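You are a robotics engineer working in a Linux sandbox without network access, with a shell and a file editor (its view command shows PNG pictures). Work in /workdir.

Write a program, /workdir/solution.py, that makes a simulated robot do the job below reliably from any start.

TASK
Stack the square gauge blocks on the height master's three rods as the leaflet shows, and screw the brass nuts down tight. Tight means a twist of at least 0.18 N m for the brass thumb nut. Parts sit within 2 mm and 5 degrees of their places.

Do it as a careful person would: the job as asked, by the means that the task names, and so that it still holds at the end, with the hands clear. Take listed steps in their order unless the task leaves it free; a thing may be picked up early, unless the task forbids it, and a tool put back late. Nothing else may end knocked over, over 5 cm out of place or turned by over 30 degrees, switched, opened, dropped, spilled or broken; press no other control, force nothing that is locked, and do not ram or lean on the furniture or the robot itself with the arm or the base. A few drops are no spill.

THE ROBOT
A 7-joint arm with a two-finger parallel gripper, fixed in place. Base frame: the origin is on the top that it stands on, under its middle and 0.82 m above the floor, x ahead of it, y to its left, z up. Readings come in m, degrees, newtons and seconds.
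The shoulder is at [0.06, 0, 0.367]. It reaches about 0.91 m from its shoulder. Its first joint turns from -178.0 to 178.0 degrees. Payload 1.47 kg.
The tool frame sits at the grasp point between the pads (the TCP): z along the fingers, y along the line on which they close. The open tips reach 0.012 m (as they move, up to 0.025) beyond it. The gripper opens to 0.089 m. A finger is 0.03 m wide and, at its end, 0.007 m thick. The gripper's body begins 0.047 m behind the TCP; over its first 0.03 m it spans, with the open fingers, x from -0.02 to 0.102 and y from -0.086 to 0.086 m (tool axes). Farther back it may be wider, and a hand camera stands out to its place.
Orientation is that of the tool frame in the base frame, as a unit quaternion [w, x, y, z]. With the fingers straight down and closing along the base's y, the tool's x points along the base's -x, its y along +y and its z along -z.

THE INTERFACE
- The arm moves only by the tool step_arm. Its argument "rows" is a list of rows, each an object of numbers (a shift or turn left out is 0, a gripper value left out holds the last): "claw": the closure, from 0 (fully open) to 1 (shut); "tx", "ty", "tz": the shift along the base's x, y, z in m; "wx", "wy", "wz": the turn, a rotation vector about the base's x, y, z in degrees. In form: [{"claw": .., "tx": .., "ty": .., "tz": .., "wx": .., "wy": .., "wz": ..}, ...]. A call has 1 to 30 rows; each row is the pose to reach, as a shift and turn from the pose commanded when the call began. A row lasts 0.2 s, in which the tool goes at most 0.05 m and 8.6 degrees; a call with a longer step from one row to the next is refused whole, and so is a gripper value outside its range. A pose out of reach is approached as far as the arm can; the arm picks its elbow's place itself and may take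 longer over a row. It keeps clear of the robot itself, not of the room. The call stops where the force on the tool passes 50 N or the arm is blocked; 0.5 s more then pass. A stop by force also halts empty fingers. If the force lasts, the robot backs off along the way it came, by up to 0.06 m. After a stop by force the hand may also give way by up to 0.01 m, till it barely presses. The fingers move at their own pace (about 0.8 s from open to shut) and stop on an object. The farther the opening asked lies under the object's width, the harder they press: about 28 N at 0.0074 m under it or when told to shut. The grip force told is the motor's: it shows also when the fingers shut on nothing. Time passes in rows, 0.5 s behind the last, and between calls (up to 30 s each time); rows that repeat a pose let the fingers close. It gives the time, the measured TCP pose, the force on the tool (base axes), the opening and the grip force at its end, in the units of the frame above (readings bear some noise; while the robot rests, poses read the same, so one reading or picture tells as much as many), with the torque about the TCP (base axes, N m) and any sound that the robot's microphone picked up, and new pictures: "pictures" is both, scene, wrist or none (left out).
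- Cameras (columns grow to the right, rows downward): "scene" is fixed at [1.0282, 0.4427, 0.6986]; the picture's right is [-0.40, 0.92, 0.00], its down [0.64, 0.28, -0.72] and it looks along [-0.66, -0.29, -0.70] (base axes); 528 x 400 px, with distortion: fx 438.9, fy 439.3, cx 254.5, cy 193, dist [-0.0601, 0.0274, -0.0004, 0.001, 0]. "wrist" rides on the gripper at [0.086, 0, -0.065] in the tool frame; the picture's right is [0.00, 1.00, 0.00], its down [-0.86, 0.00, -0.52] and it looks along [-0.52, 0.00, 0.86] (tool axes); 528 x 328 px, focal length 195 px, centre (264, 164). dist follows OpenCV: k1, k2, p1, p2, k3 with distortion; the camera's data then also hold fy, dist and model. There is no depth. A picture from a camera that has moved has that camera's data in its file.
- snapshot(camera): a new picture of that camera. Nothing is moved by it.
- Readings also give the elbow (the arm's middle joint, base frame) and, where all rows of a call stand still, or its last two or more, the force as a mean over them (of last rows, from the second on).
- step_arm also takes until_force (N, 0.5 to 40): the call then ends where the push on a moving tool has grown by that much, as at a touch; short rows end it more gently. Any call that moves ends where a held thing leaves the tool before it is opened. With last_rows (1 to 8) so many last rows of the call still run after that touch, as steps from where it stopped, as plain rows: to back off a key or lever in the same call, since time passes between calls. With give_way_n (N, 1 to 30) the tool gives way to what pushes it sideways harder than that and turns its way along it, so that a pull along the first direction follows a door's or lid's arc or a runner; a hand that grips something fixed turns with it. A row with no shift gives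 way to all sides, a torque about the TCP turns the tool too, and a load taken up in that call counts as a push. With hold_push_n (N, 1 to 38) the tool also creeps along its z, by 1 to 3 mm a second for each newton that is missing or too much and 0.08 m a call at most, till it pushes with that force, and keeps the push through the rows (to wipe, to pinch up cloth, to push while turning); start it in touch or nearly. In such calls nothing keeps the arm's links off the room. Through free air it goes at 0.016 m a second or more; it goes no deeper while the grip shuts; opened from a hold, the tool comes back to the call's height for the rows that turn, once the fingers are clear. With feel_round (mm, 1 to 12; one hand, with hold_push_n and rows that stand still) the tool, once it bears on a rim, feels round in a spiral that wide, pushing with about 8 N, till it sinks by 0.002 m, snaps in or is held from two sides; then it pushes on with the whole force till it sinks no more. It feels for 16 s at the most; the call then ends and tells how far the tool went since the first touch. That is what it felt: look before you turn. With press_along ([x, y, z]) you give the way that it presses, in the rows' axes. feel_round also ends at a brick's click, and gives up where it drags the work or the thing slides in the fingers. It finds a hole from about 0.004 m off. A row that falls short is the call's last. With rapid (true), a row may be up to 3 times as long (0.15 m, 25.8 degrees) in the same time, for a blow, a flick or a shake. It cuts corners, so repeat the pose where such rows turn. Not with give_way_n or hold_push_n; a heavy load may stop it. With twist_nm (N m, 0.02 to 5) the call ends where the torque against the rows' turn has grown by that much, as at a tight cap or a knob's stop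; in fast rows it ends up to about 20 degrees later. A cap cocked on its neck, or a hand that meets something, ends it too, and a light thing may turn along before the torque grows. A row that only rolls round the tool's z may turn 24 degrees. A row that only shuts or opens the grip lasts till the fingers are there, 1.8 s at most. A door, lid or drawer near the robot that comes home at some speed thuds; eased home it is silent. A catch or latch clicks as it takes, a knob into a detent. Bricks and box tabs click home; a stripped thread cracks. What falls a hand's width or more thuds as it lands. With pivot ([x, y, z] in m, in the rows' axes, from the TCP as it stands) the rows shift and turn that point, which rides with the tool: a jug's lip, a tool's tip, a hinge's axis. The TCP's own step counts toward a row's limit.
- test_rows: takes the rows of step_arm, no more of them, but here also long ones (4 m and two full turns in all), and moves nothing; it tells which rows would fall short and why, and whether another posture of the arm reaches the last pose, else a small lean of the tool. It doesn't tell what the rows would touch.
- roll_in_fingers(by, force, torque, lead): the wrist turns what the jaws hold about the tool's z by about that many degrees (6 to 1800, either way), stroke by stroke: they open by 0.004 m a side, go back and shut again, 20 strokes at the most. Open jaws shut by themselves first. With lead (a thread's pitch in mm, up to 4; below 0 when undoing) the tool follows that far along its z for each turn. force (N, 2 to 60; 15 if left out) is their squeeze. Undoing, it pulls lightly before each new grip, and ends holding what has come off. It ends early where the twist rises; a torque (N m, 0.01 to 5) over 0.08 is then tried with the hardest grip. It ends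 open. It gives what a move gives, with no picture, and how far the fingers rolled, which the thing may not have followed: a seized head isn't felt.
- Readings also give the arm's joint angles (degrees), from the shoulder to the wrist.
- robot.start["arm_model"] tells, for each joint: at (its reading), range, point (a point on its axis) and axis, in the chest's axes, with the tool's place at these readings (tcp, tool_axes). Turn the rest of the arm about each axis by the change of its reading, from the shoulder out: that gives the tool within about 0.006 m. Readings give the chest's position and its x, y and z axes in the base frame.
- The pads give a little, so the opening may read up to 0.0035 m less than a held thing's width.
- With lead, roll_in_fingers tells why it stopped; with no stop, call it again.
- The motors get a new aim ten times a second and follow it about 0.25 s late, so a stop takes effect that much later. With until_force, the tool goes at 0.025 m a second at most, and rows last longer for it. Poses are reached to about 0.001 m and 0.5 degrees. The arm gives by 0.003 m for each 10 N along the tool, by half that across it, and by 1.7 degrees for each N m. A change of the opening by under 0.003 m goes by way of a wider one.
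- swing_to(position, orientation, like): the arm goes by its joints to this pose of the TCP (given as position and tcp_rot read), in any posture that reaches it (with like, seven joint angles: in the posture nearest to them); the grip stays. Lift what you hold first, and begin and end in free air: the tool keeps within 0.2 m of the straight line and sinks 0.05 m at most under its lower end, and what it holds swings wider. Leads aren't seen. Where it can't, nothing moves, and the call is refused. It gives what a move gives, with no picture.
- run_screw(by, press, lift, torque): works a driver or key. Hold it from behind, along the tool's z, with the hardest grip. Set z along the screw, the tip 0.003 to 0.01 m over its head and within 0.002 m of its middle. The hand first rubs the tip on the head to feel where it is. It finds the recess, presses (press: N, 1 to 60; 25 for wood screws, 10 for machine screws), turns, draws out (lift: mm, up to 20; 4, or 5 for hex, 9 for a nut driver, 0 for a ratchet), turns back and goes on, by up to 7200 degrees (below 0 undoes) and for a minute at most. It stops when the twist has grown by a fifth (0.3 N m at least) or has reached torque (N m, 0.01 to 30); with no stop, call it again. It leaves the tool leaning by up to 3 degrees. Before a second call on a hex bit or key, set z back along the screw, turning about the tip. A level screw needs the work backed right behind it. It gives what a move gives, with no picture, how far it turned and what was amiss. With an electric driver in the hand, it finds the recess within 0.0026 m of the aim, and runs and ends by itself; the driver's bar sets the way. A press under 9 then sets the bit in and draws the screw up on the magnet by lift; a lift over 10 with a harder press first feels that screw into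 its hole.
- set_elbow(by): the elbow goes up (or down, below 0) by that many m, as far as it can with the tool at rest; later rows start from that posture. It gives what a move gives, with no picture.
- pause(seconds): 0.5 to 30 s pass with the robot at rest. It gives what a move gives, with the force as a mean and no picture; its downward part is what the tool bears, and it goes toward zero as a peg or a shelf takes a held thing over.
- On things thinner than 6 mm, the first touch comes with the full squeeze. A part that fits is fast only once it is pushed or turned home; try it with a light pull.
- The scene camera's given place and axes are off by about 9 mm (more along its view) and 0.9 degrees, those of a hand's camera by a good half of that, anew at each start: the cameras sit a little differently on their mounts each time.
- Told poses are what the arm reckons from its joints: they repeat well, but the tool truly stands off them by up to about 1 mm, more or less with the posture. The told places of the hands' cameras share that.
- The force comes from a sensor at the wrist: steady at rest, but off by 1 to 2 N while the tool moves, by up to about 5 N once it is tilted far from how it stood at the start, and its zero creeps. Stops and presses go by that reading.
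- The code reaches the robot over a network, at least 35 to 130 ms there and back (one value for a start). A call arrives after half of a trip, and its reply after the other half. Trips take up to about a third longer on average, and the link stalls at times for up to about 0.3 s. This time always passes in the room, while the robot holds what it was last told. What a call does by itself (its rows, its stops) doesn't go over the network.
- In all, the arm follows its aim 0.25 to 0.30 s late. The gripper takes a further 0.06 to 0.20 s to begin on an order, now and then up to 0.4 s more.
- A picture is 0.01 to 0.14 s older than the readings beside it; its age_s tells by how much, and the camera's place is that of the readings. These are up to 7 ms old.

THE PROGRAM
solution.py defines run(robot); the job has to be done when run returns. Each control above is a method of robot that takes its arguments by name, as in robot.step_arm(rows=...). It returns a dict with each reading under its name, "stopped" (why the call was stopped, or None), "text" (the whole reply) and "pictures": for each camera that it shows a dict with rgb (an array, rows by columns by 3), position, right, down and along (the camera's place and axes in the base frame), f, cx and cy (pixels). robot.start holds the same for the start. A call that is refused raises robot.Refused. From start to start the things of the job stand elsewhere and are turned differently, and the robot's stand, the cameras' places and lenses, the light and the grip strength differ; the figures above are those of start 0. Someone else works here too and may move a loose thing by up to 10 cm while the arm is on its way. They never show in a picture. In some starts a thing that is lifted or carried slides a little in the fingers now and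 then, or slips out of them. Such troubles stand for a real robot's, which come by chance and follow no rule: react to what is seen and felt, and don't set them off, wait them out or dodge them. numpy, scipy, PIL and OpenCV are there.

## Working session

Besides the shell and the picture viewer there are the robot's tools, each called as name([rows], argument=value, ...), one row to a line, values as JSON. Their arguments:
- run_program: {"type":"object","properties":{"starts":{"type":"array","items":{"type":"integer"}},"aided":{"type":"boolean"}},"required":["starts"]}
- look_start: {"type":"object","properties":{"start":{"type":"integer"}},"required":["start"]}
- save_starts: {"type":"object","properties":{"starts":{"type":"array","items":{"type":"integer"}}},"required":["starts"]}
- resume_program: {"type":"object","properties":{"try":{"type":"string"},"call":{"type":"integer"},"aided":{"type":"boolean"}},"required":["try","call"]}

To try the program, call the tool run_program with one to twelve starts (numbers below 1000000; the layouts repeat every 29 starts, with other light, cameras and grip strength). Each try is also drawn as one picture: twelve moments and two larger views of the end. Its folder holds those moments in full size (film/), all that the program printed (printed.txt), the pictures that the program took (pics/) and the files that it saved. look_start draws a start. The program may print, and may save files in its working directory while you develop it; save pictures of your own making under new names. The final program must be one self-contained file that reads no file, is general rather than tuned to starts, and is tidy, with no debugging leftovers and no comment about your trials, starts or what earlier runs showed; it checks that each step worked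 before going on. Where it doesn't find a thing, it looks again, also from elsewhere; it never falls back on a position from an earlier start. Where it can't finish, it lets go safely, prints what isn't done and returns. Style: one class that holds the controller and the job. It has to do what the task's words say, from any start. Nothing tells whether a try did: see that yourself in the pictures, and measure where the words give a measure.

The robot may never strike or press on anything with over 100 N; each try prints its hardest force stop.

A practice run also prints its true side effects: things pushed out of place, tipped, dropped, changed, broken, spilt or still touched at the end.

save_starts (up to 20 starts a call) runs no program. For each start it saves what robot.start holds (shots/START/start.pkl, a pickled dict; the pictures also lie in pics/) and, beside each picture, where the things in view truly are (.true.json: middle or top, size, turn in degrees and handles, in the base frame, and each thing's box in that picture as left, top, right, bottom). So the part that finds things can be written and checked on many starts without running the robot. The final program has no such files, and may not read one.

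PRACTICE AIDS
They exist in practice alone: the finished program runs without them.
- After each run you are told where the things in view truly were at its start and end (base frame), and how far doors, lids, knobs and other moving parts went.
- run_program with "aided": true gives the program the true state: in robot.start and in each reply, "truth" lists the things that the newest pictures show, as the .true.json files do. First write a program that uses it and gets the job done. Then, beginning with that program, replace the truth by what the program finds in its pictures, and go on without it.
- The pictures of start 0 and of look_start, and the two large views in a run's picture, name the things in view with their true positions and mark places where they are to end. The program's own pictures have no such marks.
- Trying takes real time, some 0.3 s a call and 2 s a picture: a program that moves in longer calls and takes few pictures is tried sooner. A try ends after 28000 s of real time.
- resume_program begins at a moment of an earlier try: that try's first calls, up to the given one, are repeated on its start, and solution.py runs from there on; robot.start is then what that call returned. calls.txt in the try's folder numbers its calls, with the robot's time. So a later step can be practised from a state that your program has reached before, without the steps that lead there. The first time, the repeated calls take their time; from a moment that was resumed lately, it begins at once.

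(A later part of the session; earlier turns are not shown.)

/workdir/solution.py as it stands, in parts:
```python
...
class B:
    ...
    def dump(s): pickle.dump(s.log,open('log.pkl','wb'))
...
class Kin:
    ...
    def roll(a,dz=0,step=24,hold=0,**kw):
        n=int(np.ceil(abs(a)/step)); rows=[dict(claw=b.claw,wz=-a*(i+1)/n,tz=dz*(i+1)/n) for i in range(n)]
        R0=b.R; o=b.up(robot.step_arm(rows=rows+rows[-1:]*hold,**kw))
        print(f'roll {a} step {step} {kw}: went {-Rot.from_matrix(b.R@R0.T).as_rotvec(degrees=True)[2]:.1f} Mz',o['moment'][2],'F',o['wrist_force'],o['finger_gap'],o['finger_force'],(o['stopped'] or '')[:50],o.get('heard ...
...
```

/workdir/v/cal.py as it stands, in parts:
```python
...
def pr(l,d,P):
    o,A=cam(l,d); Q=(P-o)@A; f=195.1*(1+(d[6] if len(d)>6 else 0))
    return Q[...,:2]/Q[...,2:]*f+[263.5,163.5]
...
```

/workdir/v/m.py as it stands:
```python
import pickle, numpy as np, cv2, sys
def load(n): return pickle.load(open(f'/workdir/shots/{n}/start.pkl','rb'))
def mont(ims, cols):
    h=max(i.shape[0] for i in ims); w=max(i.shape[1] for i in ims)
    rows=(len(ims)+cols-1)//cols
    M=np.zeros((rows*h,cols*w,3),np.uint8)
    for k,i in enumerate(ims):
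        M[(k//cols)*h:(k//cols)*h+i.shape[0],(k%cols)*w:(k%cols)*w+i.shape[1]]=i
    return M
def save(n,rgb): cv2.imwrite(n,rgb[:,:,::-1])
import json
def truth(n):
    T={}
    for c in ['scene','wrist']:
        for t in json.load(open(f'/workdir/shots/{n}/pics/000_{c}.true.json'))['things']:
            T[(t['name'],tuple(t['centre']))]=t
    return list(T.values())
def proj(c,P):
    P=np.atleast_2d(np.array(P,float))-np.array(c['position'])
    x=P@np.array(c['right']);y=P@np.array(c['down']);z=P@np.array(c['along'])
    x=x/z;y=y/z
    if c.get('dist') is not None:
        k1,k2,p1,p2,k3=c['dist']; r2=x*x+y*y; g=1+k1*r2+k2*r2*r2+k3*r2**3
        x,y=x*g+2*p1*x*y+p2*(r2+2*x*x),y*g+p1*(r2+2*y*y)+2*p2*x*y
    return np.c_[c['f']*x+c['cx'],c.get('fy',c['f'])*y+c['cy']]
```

View /workdir/v/a.png

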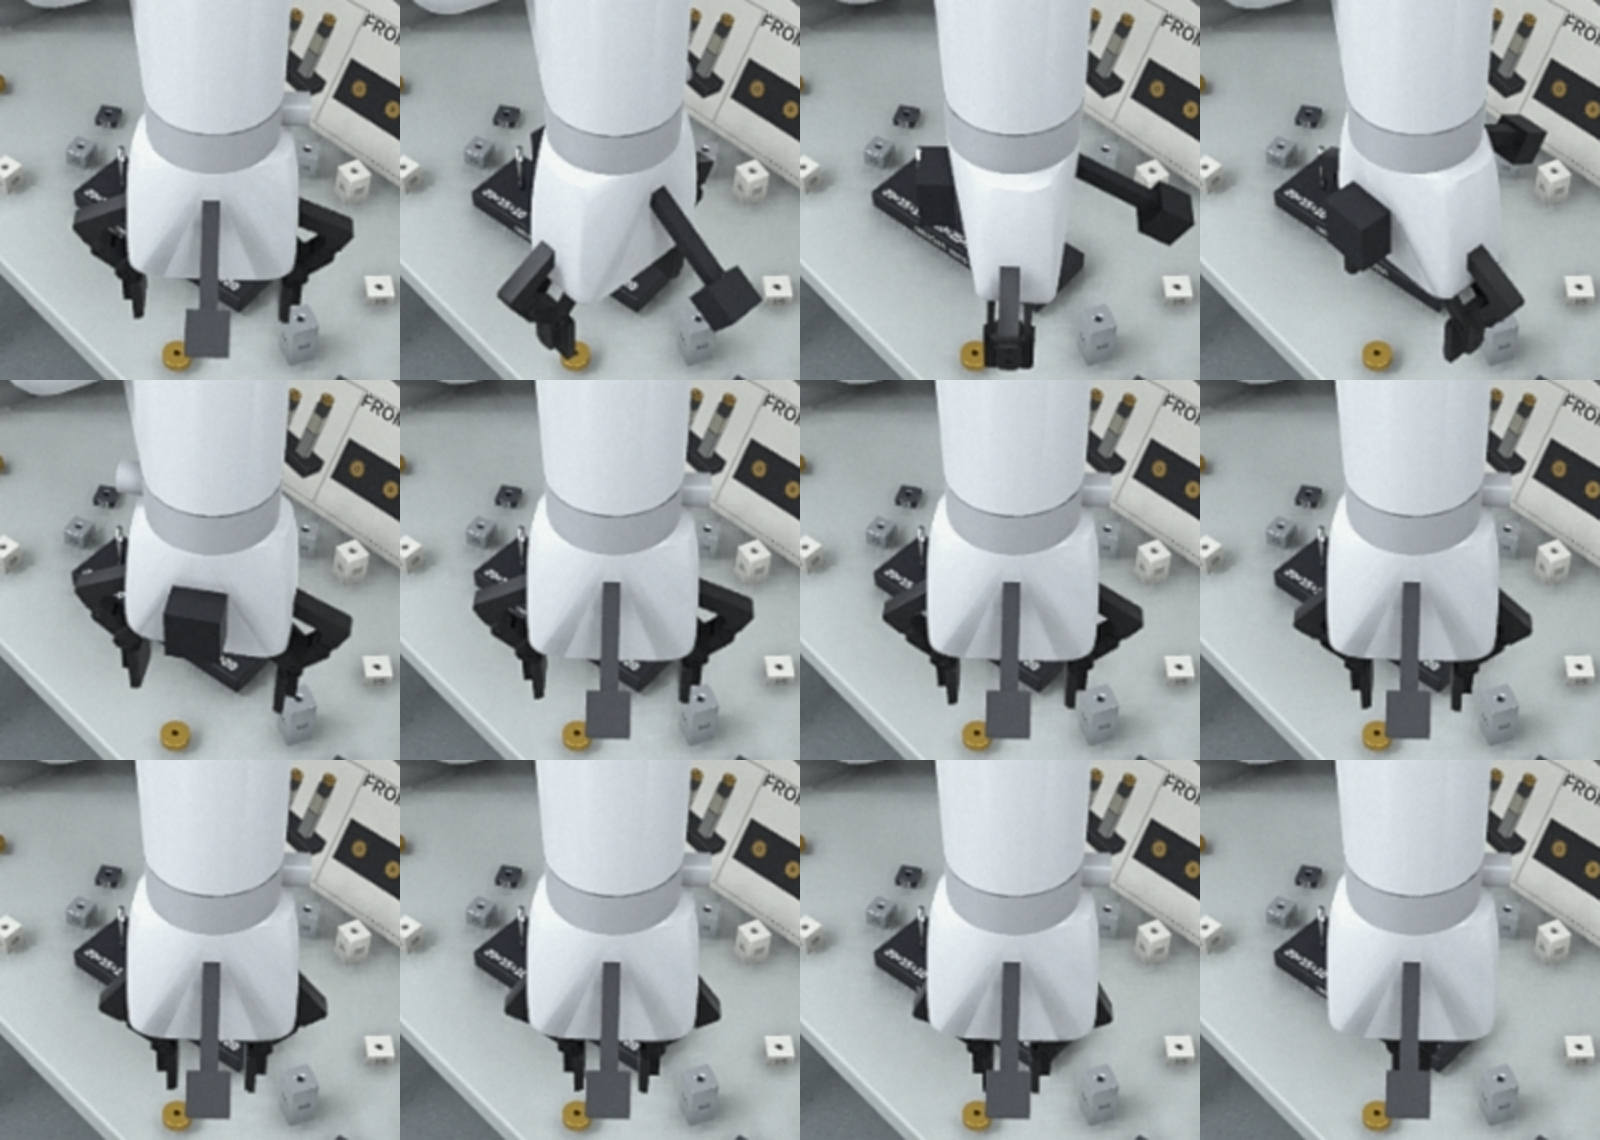

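```bash
cd /workdir/v; cat > leaf.py <<'EOF'
from m import *
import cal
L=[l for l in pickle.load(open('../runs/006_start3/log.pkl','rb')) if l['cam']=='wrist']
d=pickle.load(open('cal.pkl','rb'))[3][6:13]
L5=[l for l in pickle.load(open('../runs/005_start3/log.pkl','rb')) if l['cam']=='wrist'][:6]
c=np.array([0.178,0.431,0]); a=np.radians(45); u=np.array([np.cos(a),np.sin(a),0]); v=np.array([-u[1],u[0],0])
def rect(l,v0,lean):
    s=np.arange(-.24,.24,.001); t=np.arange(.33,-.02,-.001); S,T=np.meshgrid(s,t)
    P=c+S[...,None]*u+(v0+T*np.sin(lean))[...,None]*v+(T*np.cos(lean))[...,None]*[0,0,1]
    uv=cal.pr(l,d,P).astype(np.float32)
    return cv2.remap(l['pic']['rgb'],uv[...,0],uv[...,1],cv2.INTER_LINEAR)
best=[]
for v0 in np.arange(-.105,-.085,.002):
  for lean in np.arange(22,38,1.):
    I=[cv2.GaussianBlur(rect(l,v0,np.radians(lean)).mean(2),(0,0),1.5)[60:300,120:360] for l in (L5[0],L5[1],L5[2])]
    I=[i-cv2.GaussianBlur(i,(0,0),8) for i in I]
    best.append((np.corrcoef(I[0].ravel(),I[1].ravel())[0,1]+np.corrcoef(I[2].ravel(),I[1].ravel())[0,1],v0,lean))
best.sort(); print(best[-3:])
_,v0,lean=best[-1]
save('a.png',mont([rect(l,v0,np.radians(lean)) for l in L5],3))
EOF
python leaf.py; grep -h swing_to -B1 ../runs/006_start3/calls.txt | head -20
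```

```text
[(np.float64(1.4116552656618955), np.float64(-0.103), np.float64(31.0)), (np.float64(1.4232380574396855), np.float64(-0.10099999999999999), np.float64(31.0)), (np.float64(1.4345964273849923), np.float64(-0.09899999999999999), np.float64(30.0))]
1 1.0 s step_arm
2 4.5 s swing_to
3 4.6 s snapshot
4 7.4 s swing_to
5 7.5 s snapshot
6 9.2 s swing_to
7 9.2 s snapshot
8 15.8 s swing_to
9 15.8 s snapshot
10 17.8 s swing_to
11 17.9 s snapshot
12 20.4 s swing_to
13 20.5 s snapshot
14 21.6 s swing_to
15 21.8 s snapshot
16 23.6 s swing_to
17 23.8 s snapshot
18 26.1 s swing_to
19 26.2 s snapshot
20 32.3 s swing_to
```

View /workdir/v/a.png

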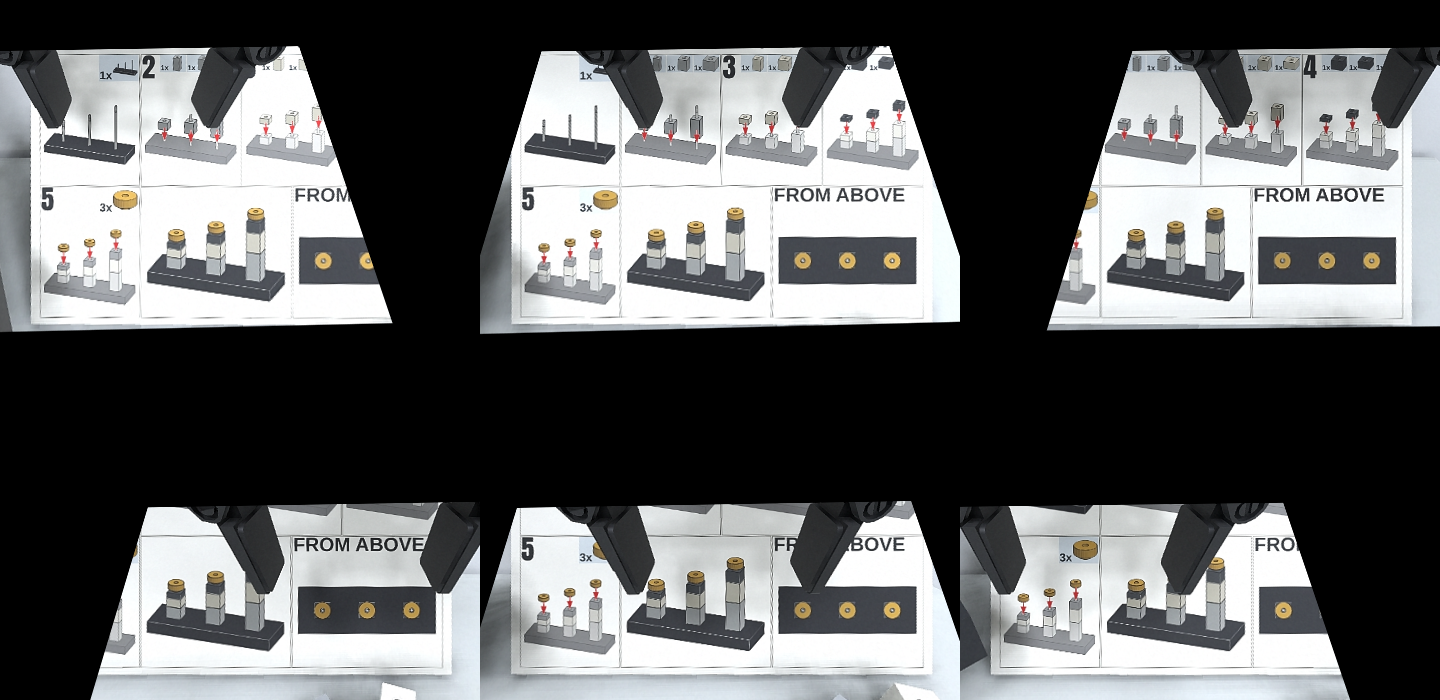

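```bash
mkdir -p /workdir/dev/parts; cd /workdir/dev; cat > core0.py <<'EOF'
import pickle, time
from itertools import product
from types import SimpleNamespace as Record

import cv2
import numpy as np
from numpy.linalg import inv, norm
from scipy.spatial.transform import Rotation

BASE_SIZE = np.array([0.21, 0.072, 0.023])
RODS = [(-0.068, 0.080), (0.0, 0.105), (0.068, 0.140)]
OPEN = 0.0888
BODY = [((-0.026, 0.026), (-0.054, 0.054), (-0.09, -0.047)),
        ((-0.040, 0.040), (-0.054, 0.054), (-0.16, -0.09)),
        ((-0.048, 0.048), (-0.048, 0.048), (-0.26, -0.16)),
        ((-0.059, -0.026), (-0.02, 0.02), (-0.125, -0.08)),
        ((0.036, 0.09), (-0.007, 0.007), (-0.128, -0.086)),
        ((0.070, 0.113), (-0.016, 0.016), (-0.10, -0.058))]
FINGER = [(0.0155, 0.007, -0.045, 0.0), (0.0155, 0.014, -0.05, -0.008), (0.015, 0.025, -0.072, -0.036),
          (0.012, 0.037, -0.08, -0.049), (0.007, 0.05, -0.095, -0.062)]
CORNERS = np.array(list(product((-1, 1), repeat=3)))


def frame(at=(0, 0, 0), yaw=0.0, pitch=0.0):
    pose = np.eye(4)
    pose[:3, :3] = Rotation.from_euler("ZY", [yaw, pitch], degrees=True).as_matrix()
    pose[:3, 3] = at
    return pose


def hand(at, heading, tilt):
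    return frame(at, heading) @ np.diag([1, -1, -1, 1]) @ frame(pitch=tilt)


def shifted(pose, by):
    pose = pose.copy()
    pose[:3, 3] += by
    return pose


def carry(pose, points):
    return points @ pose[:3, :3].T + pose[:3, 3]


def heading_of(vector):
    return np.degrees(np.arctan2(vector[1], vector[0]))


def wrap(angle, period=360):
    return (angle + period / 2) % period - period / 2


def turn_between(start, end):
    return Rotation.from_matrix(end[:3, :3] @ start[:3, :3].T).as_rotvec(degrees=True)


def shell(size, spacing):
    axes = [np.linspace(-1, 1, int(np.ceil(s / spacing)) + 1) for s in size]
    grid = np.array(list(product(*axes)))
    return grid[np.abs(grid).max(1) == 1] * size / 2


def fingertip(gap):
    return np.interp(gap, [0.024, 0.04, 0.06, OPEN], [0.025, 0.0243, 0.021, 0.012])


def hand_boxes(gap):
    boxes, tip = list(BODY), fingertip(gap)
    for (half, out, back, front), side in product(FINGER, (-1, 1)):
        boxes.append(((-half, half), sorted(side * (gap / 2 + np.array([0, out]))), (tip + back, tip + front)))
    boxes = np.array(boxes)
    return boxes.mean(2), np.ptp(boxes, axis=2) / 2


class Job:
    def __init__(self, robot):
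        self.robot = robot
        model = robot.start["arm_model"]
        self.chest = np.array(robot.start["chest position"])
        self.model = Record(at=np.array(model["at"]), limits=np.array(model["range"]).T,
                            points=model["point"] + self.chest,
                            axes=np.array(model["axis"]) / norm(model["axis"], axis=1)[:, None],
                            tool=frame(model["tcp"] + self.chest))
        self.model.tool[:3, :3] = Rotation.from_matrix(np.transpose(model["tool_axes"])).as_matrix()
        self.note(robot.start)
        self.aim, self.gap = self.tool, OPEN
        self.mount = inv(self.tool) @ self.told_camera(robot.start["pictures"]["wrist"])
        self.floor = 0.27
        self.cloud = np.zeros((0, 4))

    def note(self, reply):
        self.reply = reply
        self.tool = frame(reply["position"])
        self.tool[:3, :3] = Rotation.from_quat(np.roll(reply["tcp_rot"], -1)).as_matrix()
        self.joints = np.array(reply["joint angles"])

    @staticmethod
    def told_camera(picture):
        pose = frame(picture["position"])
        pose[:3, :3] = np.transpose([picture["right"], picture["down"], picture["along"]])
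        return pose

    def chain(self, joints):
        model = self.model
        turns = Rotation.from_rotvec(model.axes * (joints - model.at)[:, None], degrees=True).as_matrix()
        pose, link, points, axes = np.eye(4), np.eye(4), [], []
        for turn, point, axis in zip(turns, model.points, model.axes):
            points.append(carry(pose, point))
            axes.append(pose[:3, :3] @ axis)
            link[:3, :3], link[:3, 3] = turn, point - turn @ point
            pose = pose @ link
        return pose @ model.tool, np.array(points), np.array(axes)

    def bearing(self, point):
        return heading_of(point[:2] - self.model.points[0, :2])

    def posture(self, pose, seed=None):
        if seed is None:
            bearing = self.bearing(pose[:3, 3])
            seed = [bearing, 20, 0, 110, 0, 50, wrap(bearing - heading_of(pose[:3, 1]) - 90)]
        low, high = self.model.limits + [[6], [-6]]
        joints = np.clip(seed, low, high)
        for _ in range(40):
            tool, points, axes = self.chain(joints)
            error = np.r_[pose[:3, 3] - tool[:3, 3], 0.3 * np.radians(turn_between(tool, pose))]
            if norm(error) < 3e-4:
                return joints
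            jacobian = np.c_[np.cross(axes, tool[:3, 3] - points), 0.3 * axes].T
            ease = np.array([1, 1, 0.1, 1, 0.4, 1, 1])
            for _ in range(2):
                step = ease * (jacobian.T @ np.linalg.solve(jacobian * ease @ jacobian.T + 1e-4 * np.eye(6), error))
                ease = ease * ~(((joints <= low) & (step < 0)) | ((joints >= high) & (step > 0)))
            step = np.degrees(step)
            joints = np.clip(joints + step * min(1, 20 / np.abs(step).max()), low, high)
        return None

    def clearance(self, pose, gap):
        middles, halves = hand_boxes(gap)
        lowest = (carry(pose, middles)[:, 2] - halves @ np.abs(pose[2, :3])).min()
        near = self.cloud[norm(self.cloud[:, :3] - carry(pose, np.array([0, 0, -0.11])), axis=1) < 0.22]
        outside = np.maximum(np.abs(carry(inv(pose), near[:, :3])[:, None] - middles) - halves, 0)
        return (norm(outside, axis=2).min(1) - near[:, 3]).min(initial=lowest - self.floor)

    def swing_is_clear(self, start, end):
        path = [self.chain(start + (end - start) * f)[0] for f in np.linspace(0, 1, 25)]
        room = [self.clearance(pose, self.gap) for pose in path]
        return min(room) >= min(0.025, room[0] - 0.003, room[-1] - 0.003)

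    def swing(self, pose, joints):
        self.note(self.robot.swing_to(position=pose[:3, 3].tolist(), like=joints.tolist(),
                                      orientation=np.roll(Rotation.from_matrix(pose[:3, :3]).as_quat(), 1).tolist()))
        self.aim = self.tool

    def glide(self, pose):
        change = np.r_[pose[:3, 3] - self.aim[:3, 3], turn_between(self.aim, pose)]
        count = int(np.ceil(max(norm(change[:3]) / 0.04, norm(change[3:]) / 8, 1)))
        rows = [dict(zip(("tx", "ty", "tz", "wx", "wy", "wz"), (change * (i + 1) / count).tolist()),
                     claw=1 - self.gap / OPEN) for i in range(count)]
        self.note(self.robot.step_arm(rows=rows))
        self.aim = self.tool

    def travel(self, pose, joints):
        for rise, drop in sorted(product((0, 0.05, 0.1, 0.16, 0.24), repeat=2), key=sum):
            up, over = shifted(self.tool, (0, 0, rise)), shifted(pose, (0, 0, drop))
            start = self.posture(up, self.joints) if rise else self.joints
            end = self.posture(over, joints) if drop else joints
            if start is None or end is None or not self.swing_is_clear(start, end):
                continue
            if rise or drop: print('   via', rise, drop)
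            if rise:
                self.glide(up)
            try:
                self.swing(over, end)
            except self.robot.Refused as e:
                print('   refused', e)
                return False
            if drop:
                self.glide(pose)
            if self.reply['stopped'] or np.abs(self.joints-joints).max()>8 or norm(self.tool[:3,3]-pose[:3,3])>.002: print('   odd', self.reply['stopped'], joints.round(), self.joints.round(), (self.tool[:3,3]-pose[:3,3]).round(4))
            return True
        print('   no way')
        return False

    def viewpoint(self, target, heading, tilt, distance):
        camera = hand(target, heading, tilt) @ self.mount
        camera[:3, 3] = target - camera[:3, 2] * distance
        return camera @ inv(self.mount)

    def look(self, target, heading, tilt, distance, tag=''):
        for extra in (0, 0.03, 0.06, 0.1, 0.15):
            pose = self.viewpoint(np.r_[target[:2], 0.02], heading, tilt, distance + extra)
            if self.clearance(pose, self.gap) < 0.03:
                continue
            joints = self.posture(pose)
            if joints is not None and self.travel(pose, joints):
                o = self.robot.snapshot(camera='wrist')
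                self.log.append(dict(tag=tag, pic=o['pictures']['wrist'], tool=self.tool, gap=self.reply['finger_gap'], q=self.joints))
                for t in o.get('truth') or []: self.truth[t['name'], tuple(t['centre'])] = t
                return True
        print('   cannot look', tag, round(heading), tilt, np.round(target, 2))
        return False


def run(robot):
    j = Job(robot); j.log = []; j.truth = {}
    for t in robot.start['truth']: j.truth[t['name'], tuple(t['centre'])] = t
    if j.tool[2, 3] < 0.35: j.glide(shifted(j.tool, (0, 0, 0.35 - j.tool[2, 3])))
    c = j.told_camera(robot.start['pictures']['scene']); aim = c[:3, 3] - c[:3, 2] * c[2, 3] / c[2, 2]
    az = j.bearing(aim)
    polar = lambda az, r: np.array([0.06 + r * np.cos(np.radians(az)), r * np.sin(np.radians(az))])
    j.look(polar(az, .42), az - 90, 25, 0.42, 'high'); j.look(polar(az, .45), az, 25, 0.42, 'high'); j.look(polar(az, .42), az + 90, 25, 0.42, 'high')
    T = list(j.truth.values()); b = [t for t in T if t['name'] == 'master base'][0]; bc = np.array(b['centre'][:2]); az = j.bearing(bc)
    j.look(polar(az + 22, .45), az + 90, 31, 0.42, 'high2'); j.look(polar(az + 10, .58), az + 30, 31, 0.42, 'high2'); j.look(polar(az + 20, .3), az - 60, 15, 0.42, 'high2')
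    T = list(j.truth.values()); lf = [t for t in T if 'leaflet' in t['name']][0]
    F = frame((*lf['centre'][:2], 0), lf['yaw']) @ frame((0, -0.098, 0))
    board = np.array([(s, t * .5, t * .866, 0) for s in np.linspace(-.21, .21, 29) for t in np.linspace(0, .305, 21)])
    cloud = [np.c_[carry(F, board[:, :3]), np.full(len(board), .012)]]
    Bf = frame((*bc, 0), b['yaw'])
    for x, top in RODS: cloud.append([(*carry(Bf, np.array([x, 0, z])), .003) for z in np.arange(top, .02, -.004)])
    cloud.append(np.c_[shell(np.array([.29, .36, .04]), .015) + (0, .04, .08), np.full(len(shell(np.array([.29, .36, .04]), .015)), .005)])
    j.cloud = np.vstack(cloud); j.floor = 0.055
    for h, tilt, d in [(-145, 10, .25), (-85, 0, .24), (-30, 12, .27), (30, 0, .24), (85, 12, .27), (145, 5, .25)]:
        j.look(bc, az + h, tilt, d, 'ring')
    def sights(P):
        out = []
        for l in j.log:
            c = j.told_camera(l['pic']); Q = carry(inv(c), P); uv = Q[:2] / Q[2] * 195; ray = (c[:3, 3] - P) / norm(Q)
            if Q[2] > 0 and Q[2] < .27 and ray[2] > .72 and abs(uv[0]) < 240 and -145 < uv[1] < 25: out.append(ray)
        return np.array(out).reshape(-1, 3)
    parts = [np.array(t['centre']) for t in T if 'block' in t['name'] or 'nut' in t['name']]
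    for P in sorted(parts, key=lambda P: -norm(P[:2] - bc)):
        opts = [(j.bearing(P) + h, t) for h in (0, -45, 45, -90, 90, -135, 135) for t in (5, 31, 50)]
        for _ in range(6):
            S = sights(P)
            if len(S) >= 3 and np.ptp(S[:, :2] / S[:, 2:], axis=0).max() > .55: break
            def novelty(o):
                ray = -(hand(P, *o) @ j.mount)[:3, 2]; pose = j.viewpoint(P, *o, .21)
                if j.clearance(pose, OPEN) < .03 or j.posture(pose) is None: return -9
                return min(norm(S - ray, axis=1), default=0) - norm(turn_between(j.tool, pose)) / 900
            o = max(opts, key=novelty); opts.remove(o)
            j.look(P, *o, .21, 'part')
        else: print('   poorly seen', P, len(S))
    print(len(j.log), 'views', j.reply['time'])
    pickle.dump(dict(log=j.log, truth=list(j.truth.values()), start={k: v for k, v in robot.start.items() if k != 'truth'}), open('log.pkl', 'wb'))
EOF
cp core0.py ../solution.py; cd /workdir/v; python -c "
import sys; sys.path.insert(0,'../dev')
from core0 import *; from m import load
j=Job(Record(start=load(3)))
np.set_printoptions(precision=3,suppress=True,linewidth=200)
print(j.mount)
for r in (.1,.15,.2,.3,.5,.7,.75,.8):
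  for h,t in ((0,0),(90,0),(180,0),(0,35),(45,35),(180,35),(135,35),(180,50),(90,30)):
    t0=time.time(); q=j.posture(hand((.06+r,0,.03),h,t)); print(r,h,t,None if q is None else q.round(),round((time.time()-t0)*1000))
"
```

```text
[[-0.001 -0.856 -0.517  0.086]
 [ 1.    -0.002  0.     0.   ]
 [-0.001 -0.517  0.856 -0.065]
 [ 0.     0.     0.     1.   ]]
0.1 0 0 None 8
0.1 90 0 None 7
0.1 180 0 [ 33.  19. -13. 171. 157.  11.  44.] 3
0.1 0 35 None 8
0.1 45 35 None 7
0.1 180 35 [ 43.  25. -29. 166.  37.  33. 154.] 1
0.1 135 35 [ -53.   22.   24.  171.    3.   23. -166.] 2
0.1 180 50 [ 37.  35. -27. 154.  27.  50. 159.] 1
0.1 90 30 None 7
0.15 0 0 [ 61.  64. -60. 175. -62. -62.  66.] 3
0.15 90 0 [ 61.  64. -60. 175. -62. -62. -24.] 3
0.15 180 0 None 8
0.15 0 35 None 7
0.15 45 35 None 7
0.15 180 35 [ 36.  26. -27. 158.  26.  37. 161.] 1
0.15 135 35 [ -44.   23.   22.  163.   11.   28. -167.] 1
0.15 180 50 [ 38.  39. -31. 144.  27.  57. 158.] 1
0.15 90 30 [ -81.   28.   49.  174.   46.    6. -169.] 2
0.2 0 0 [ 20.  22. -29. 175. -37. -18.  28.] 5
0.2 90 0 [ 20.  22. -29. 175. -37. -18. -62.] 5
0.2 180 0 [-20.  22.  30. 175.  37. -18. 152.] 3
0.2 0 35 None 8
0.2 45 35 [  58.   46.  -57.  175.  130.   77. -167.] 3
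0.2 180 35 [ 35.  30. -29. 149.  24.  43. 161.] 1
0.2 135 35 [ -32.   25.   16.  154.   17.   34. -168.] 1
0.2 180 50 [ 32.  41. -27. 135.  21.  62. 162.] 1
0.2 90 30 [ -65.   26.   42.  166.   55.   12. -169.] 2
0.3 0 0 [ -0.  21.   0. 160.   0.  -1.  -0.] 1
0.3 90 0 [ -0.  21.   0. 160.   0.  -1. -90.] 1
0.3 180 0 [  5.  22.   1. 159.  25.  -1. 161.] 1
0.3 0 35 [ -0.  55.   0. 168.  -0. -77.  -0.] 2
0.3 45 35 [  23.   27.  -32.  158.  121.   47. -169.] 3
0.3 180 35 [ 25.  37. -23. 129.  18.  54. 166.] 1
0.3 135 35 [ -13.   31.    2.  135.   25.   46. -168.] 1
0.3 180 50 [ 22.  48. -23. 113.  17.  74. 167.] 1
0.3 90 30 [ -19.   25.    6.  149.   64.   30. -165.] 1
0.5 0 0 [ -0.  38.  -0. 119.  -0.  22.  -0.] 1
0.5 90 0 [ -0.  38.  -0. 119.  -0.  22. -90.] 1
0.5 180 0 [ 16.  40. -14. 119.  22.  24. 164.] 1
0.5 0 35 [ -0.  45.   0. 139.   0. -39.  -0.] 1
0.5 45 35 [ -28.   41.   25.  122.   94.   12. -149.] 2
0.5 180 35 [ 15.  64. -23.  73.  20.  82. 169.] 1
0.5 135 35 [ -10.   55.    2.   86.   20.   69. -156.] 1
0.5 180 50 None 8
0.5 90 30 [ -16.   43.    7.  112.   42.   39. -136.] 1
0.7 0 0 [-0. 73. -0. 50. -0. 57.  0.] 1
0.7 90 0 [ -0.  73.  -0.  50.  -0.  56. -90.] 1
0.7 180 0 [ 12.  76. -27.  49.  30.  60. 169.] 1
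0.7 0 35 [ -0.  60.   0.  94.   0. -10.  -0.] 1
0.7 45 35 [-14.  63.  14.  81.  45.  22. -95.] 2
0.7 180 35 None 9
0.7 135 35 None 9
0.7 180 50 None 8
0.7 90 30 [ -10.   84.    5.   34.   26.   70. -111.] 1
0.75 0 0 None 7
0.75 90 0 None 8
0.75 180 0 None 8
0.75 0 35 [-0. 68.  0. 78.  0. -1. -0.] 1
0.75 45 35 [-11.  72.  11.  63.  37.  29. -85.] 1
0.75 180 35 None 8
0.75 135 35 None 7
0.75 180 50 None 8
0.75 90 30 None 8
0.8 0 0 None 8
0.8 90 0 None 7
0.8 180 0 None 7
0.8 0 35 [-0. 79.  0. 56.  0. 10. -0.] 1
0.8 45 35 None 7
0.8 180 35 None 7
0.8 135 35 None 8
0.8 180 50 None 8
0.8 90 30 None 8
```

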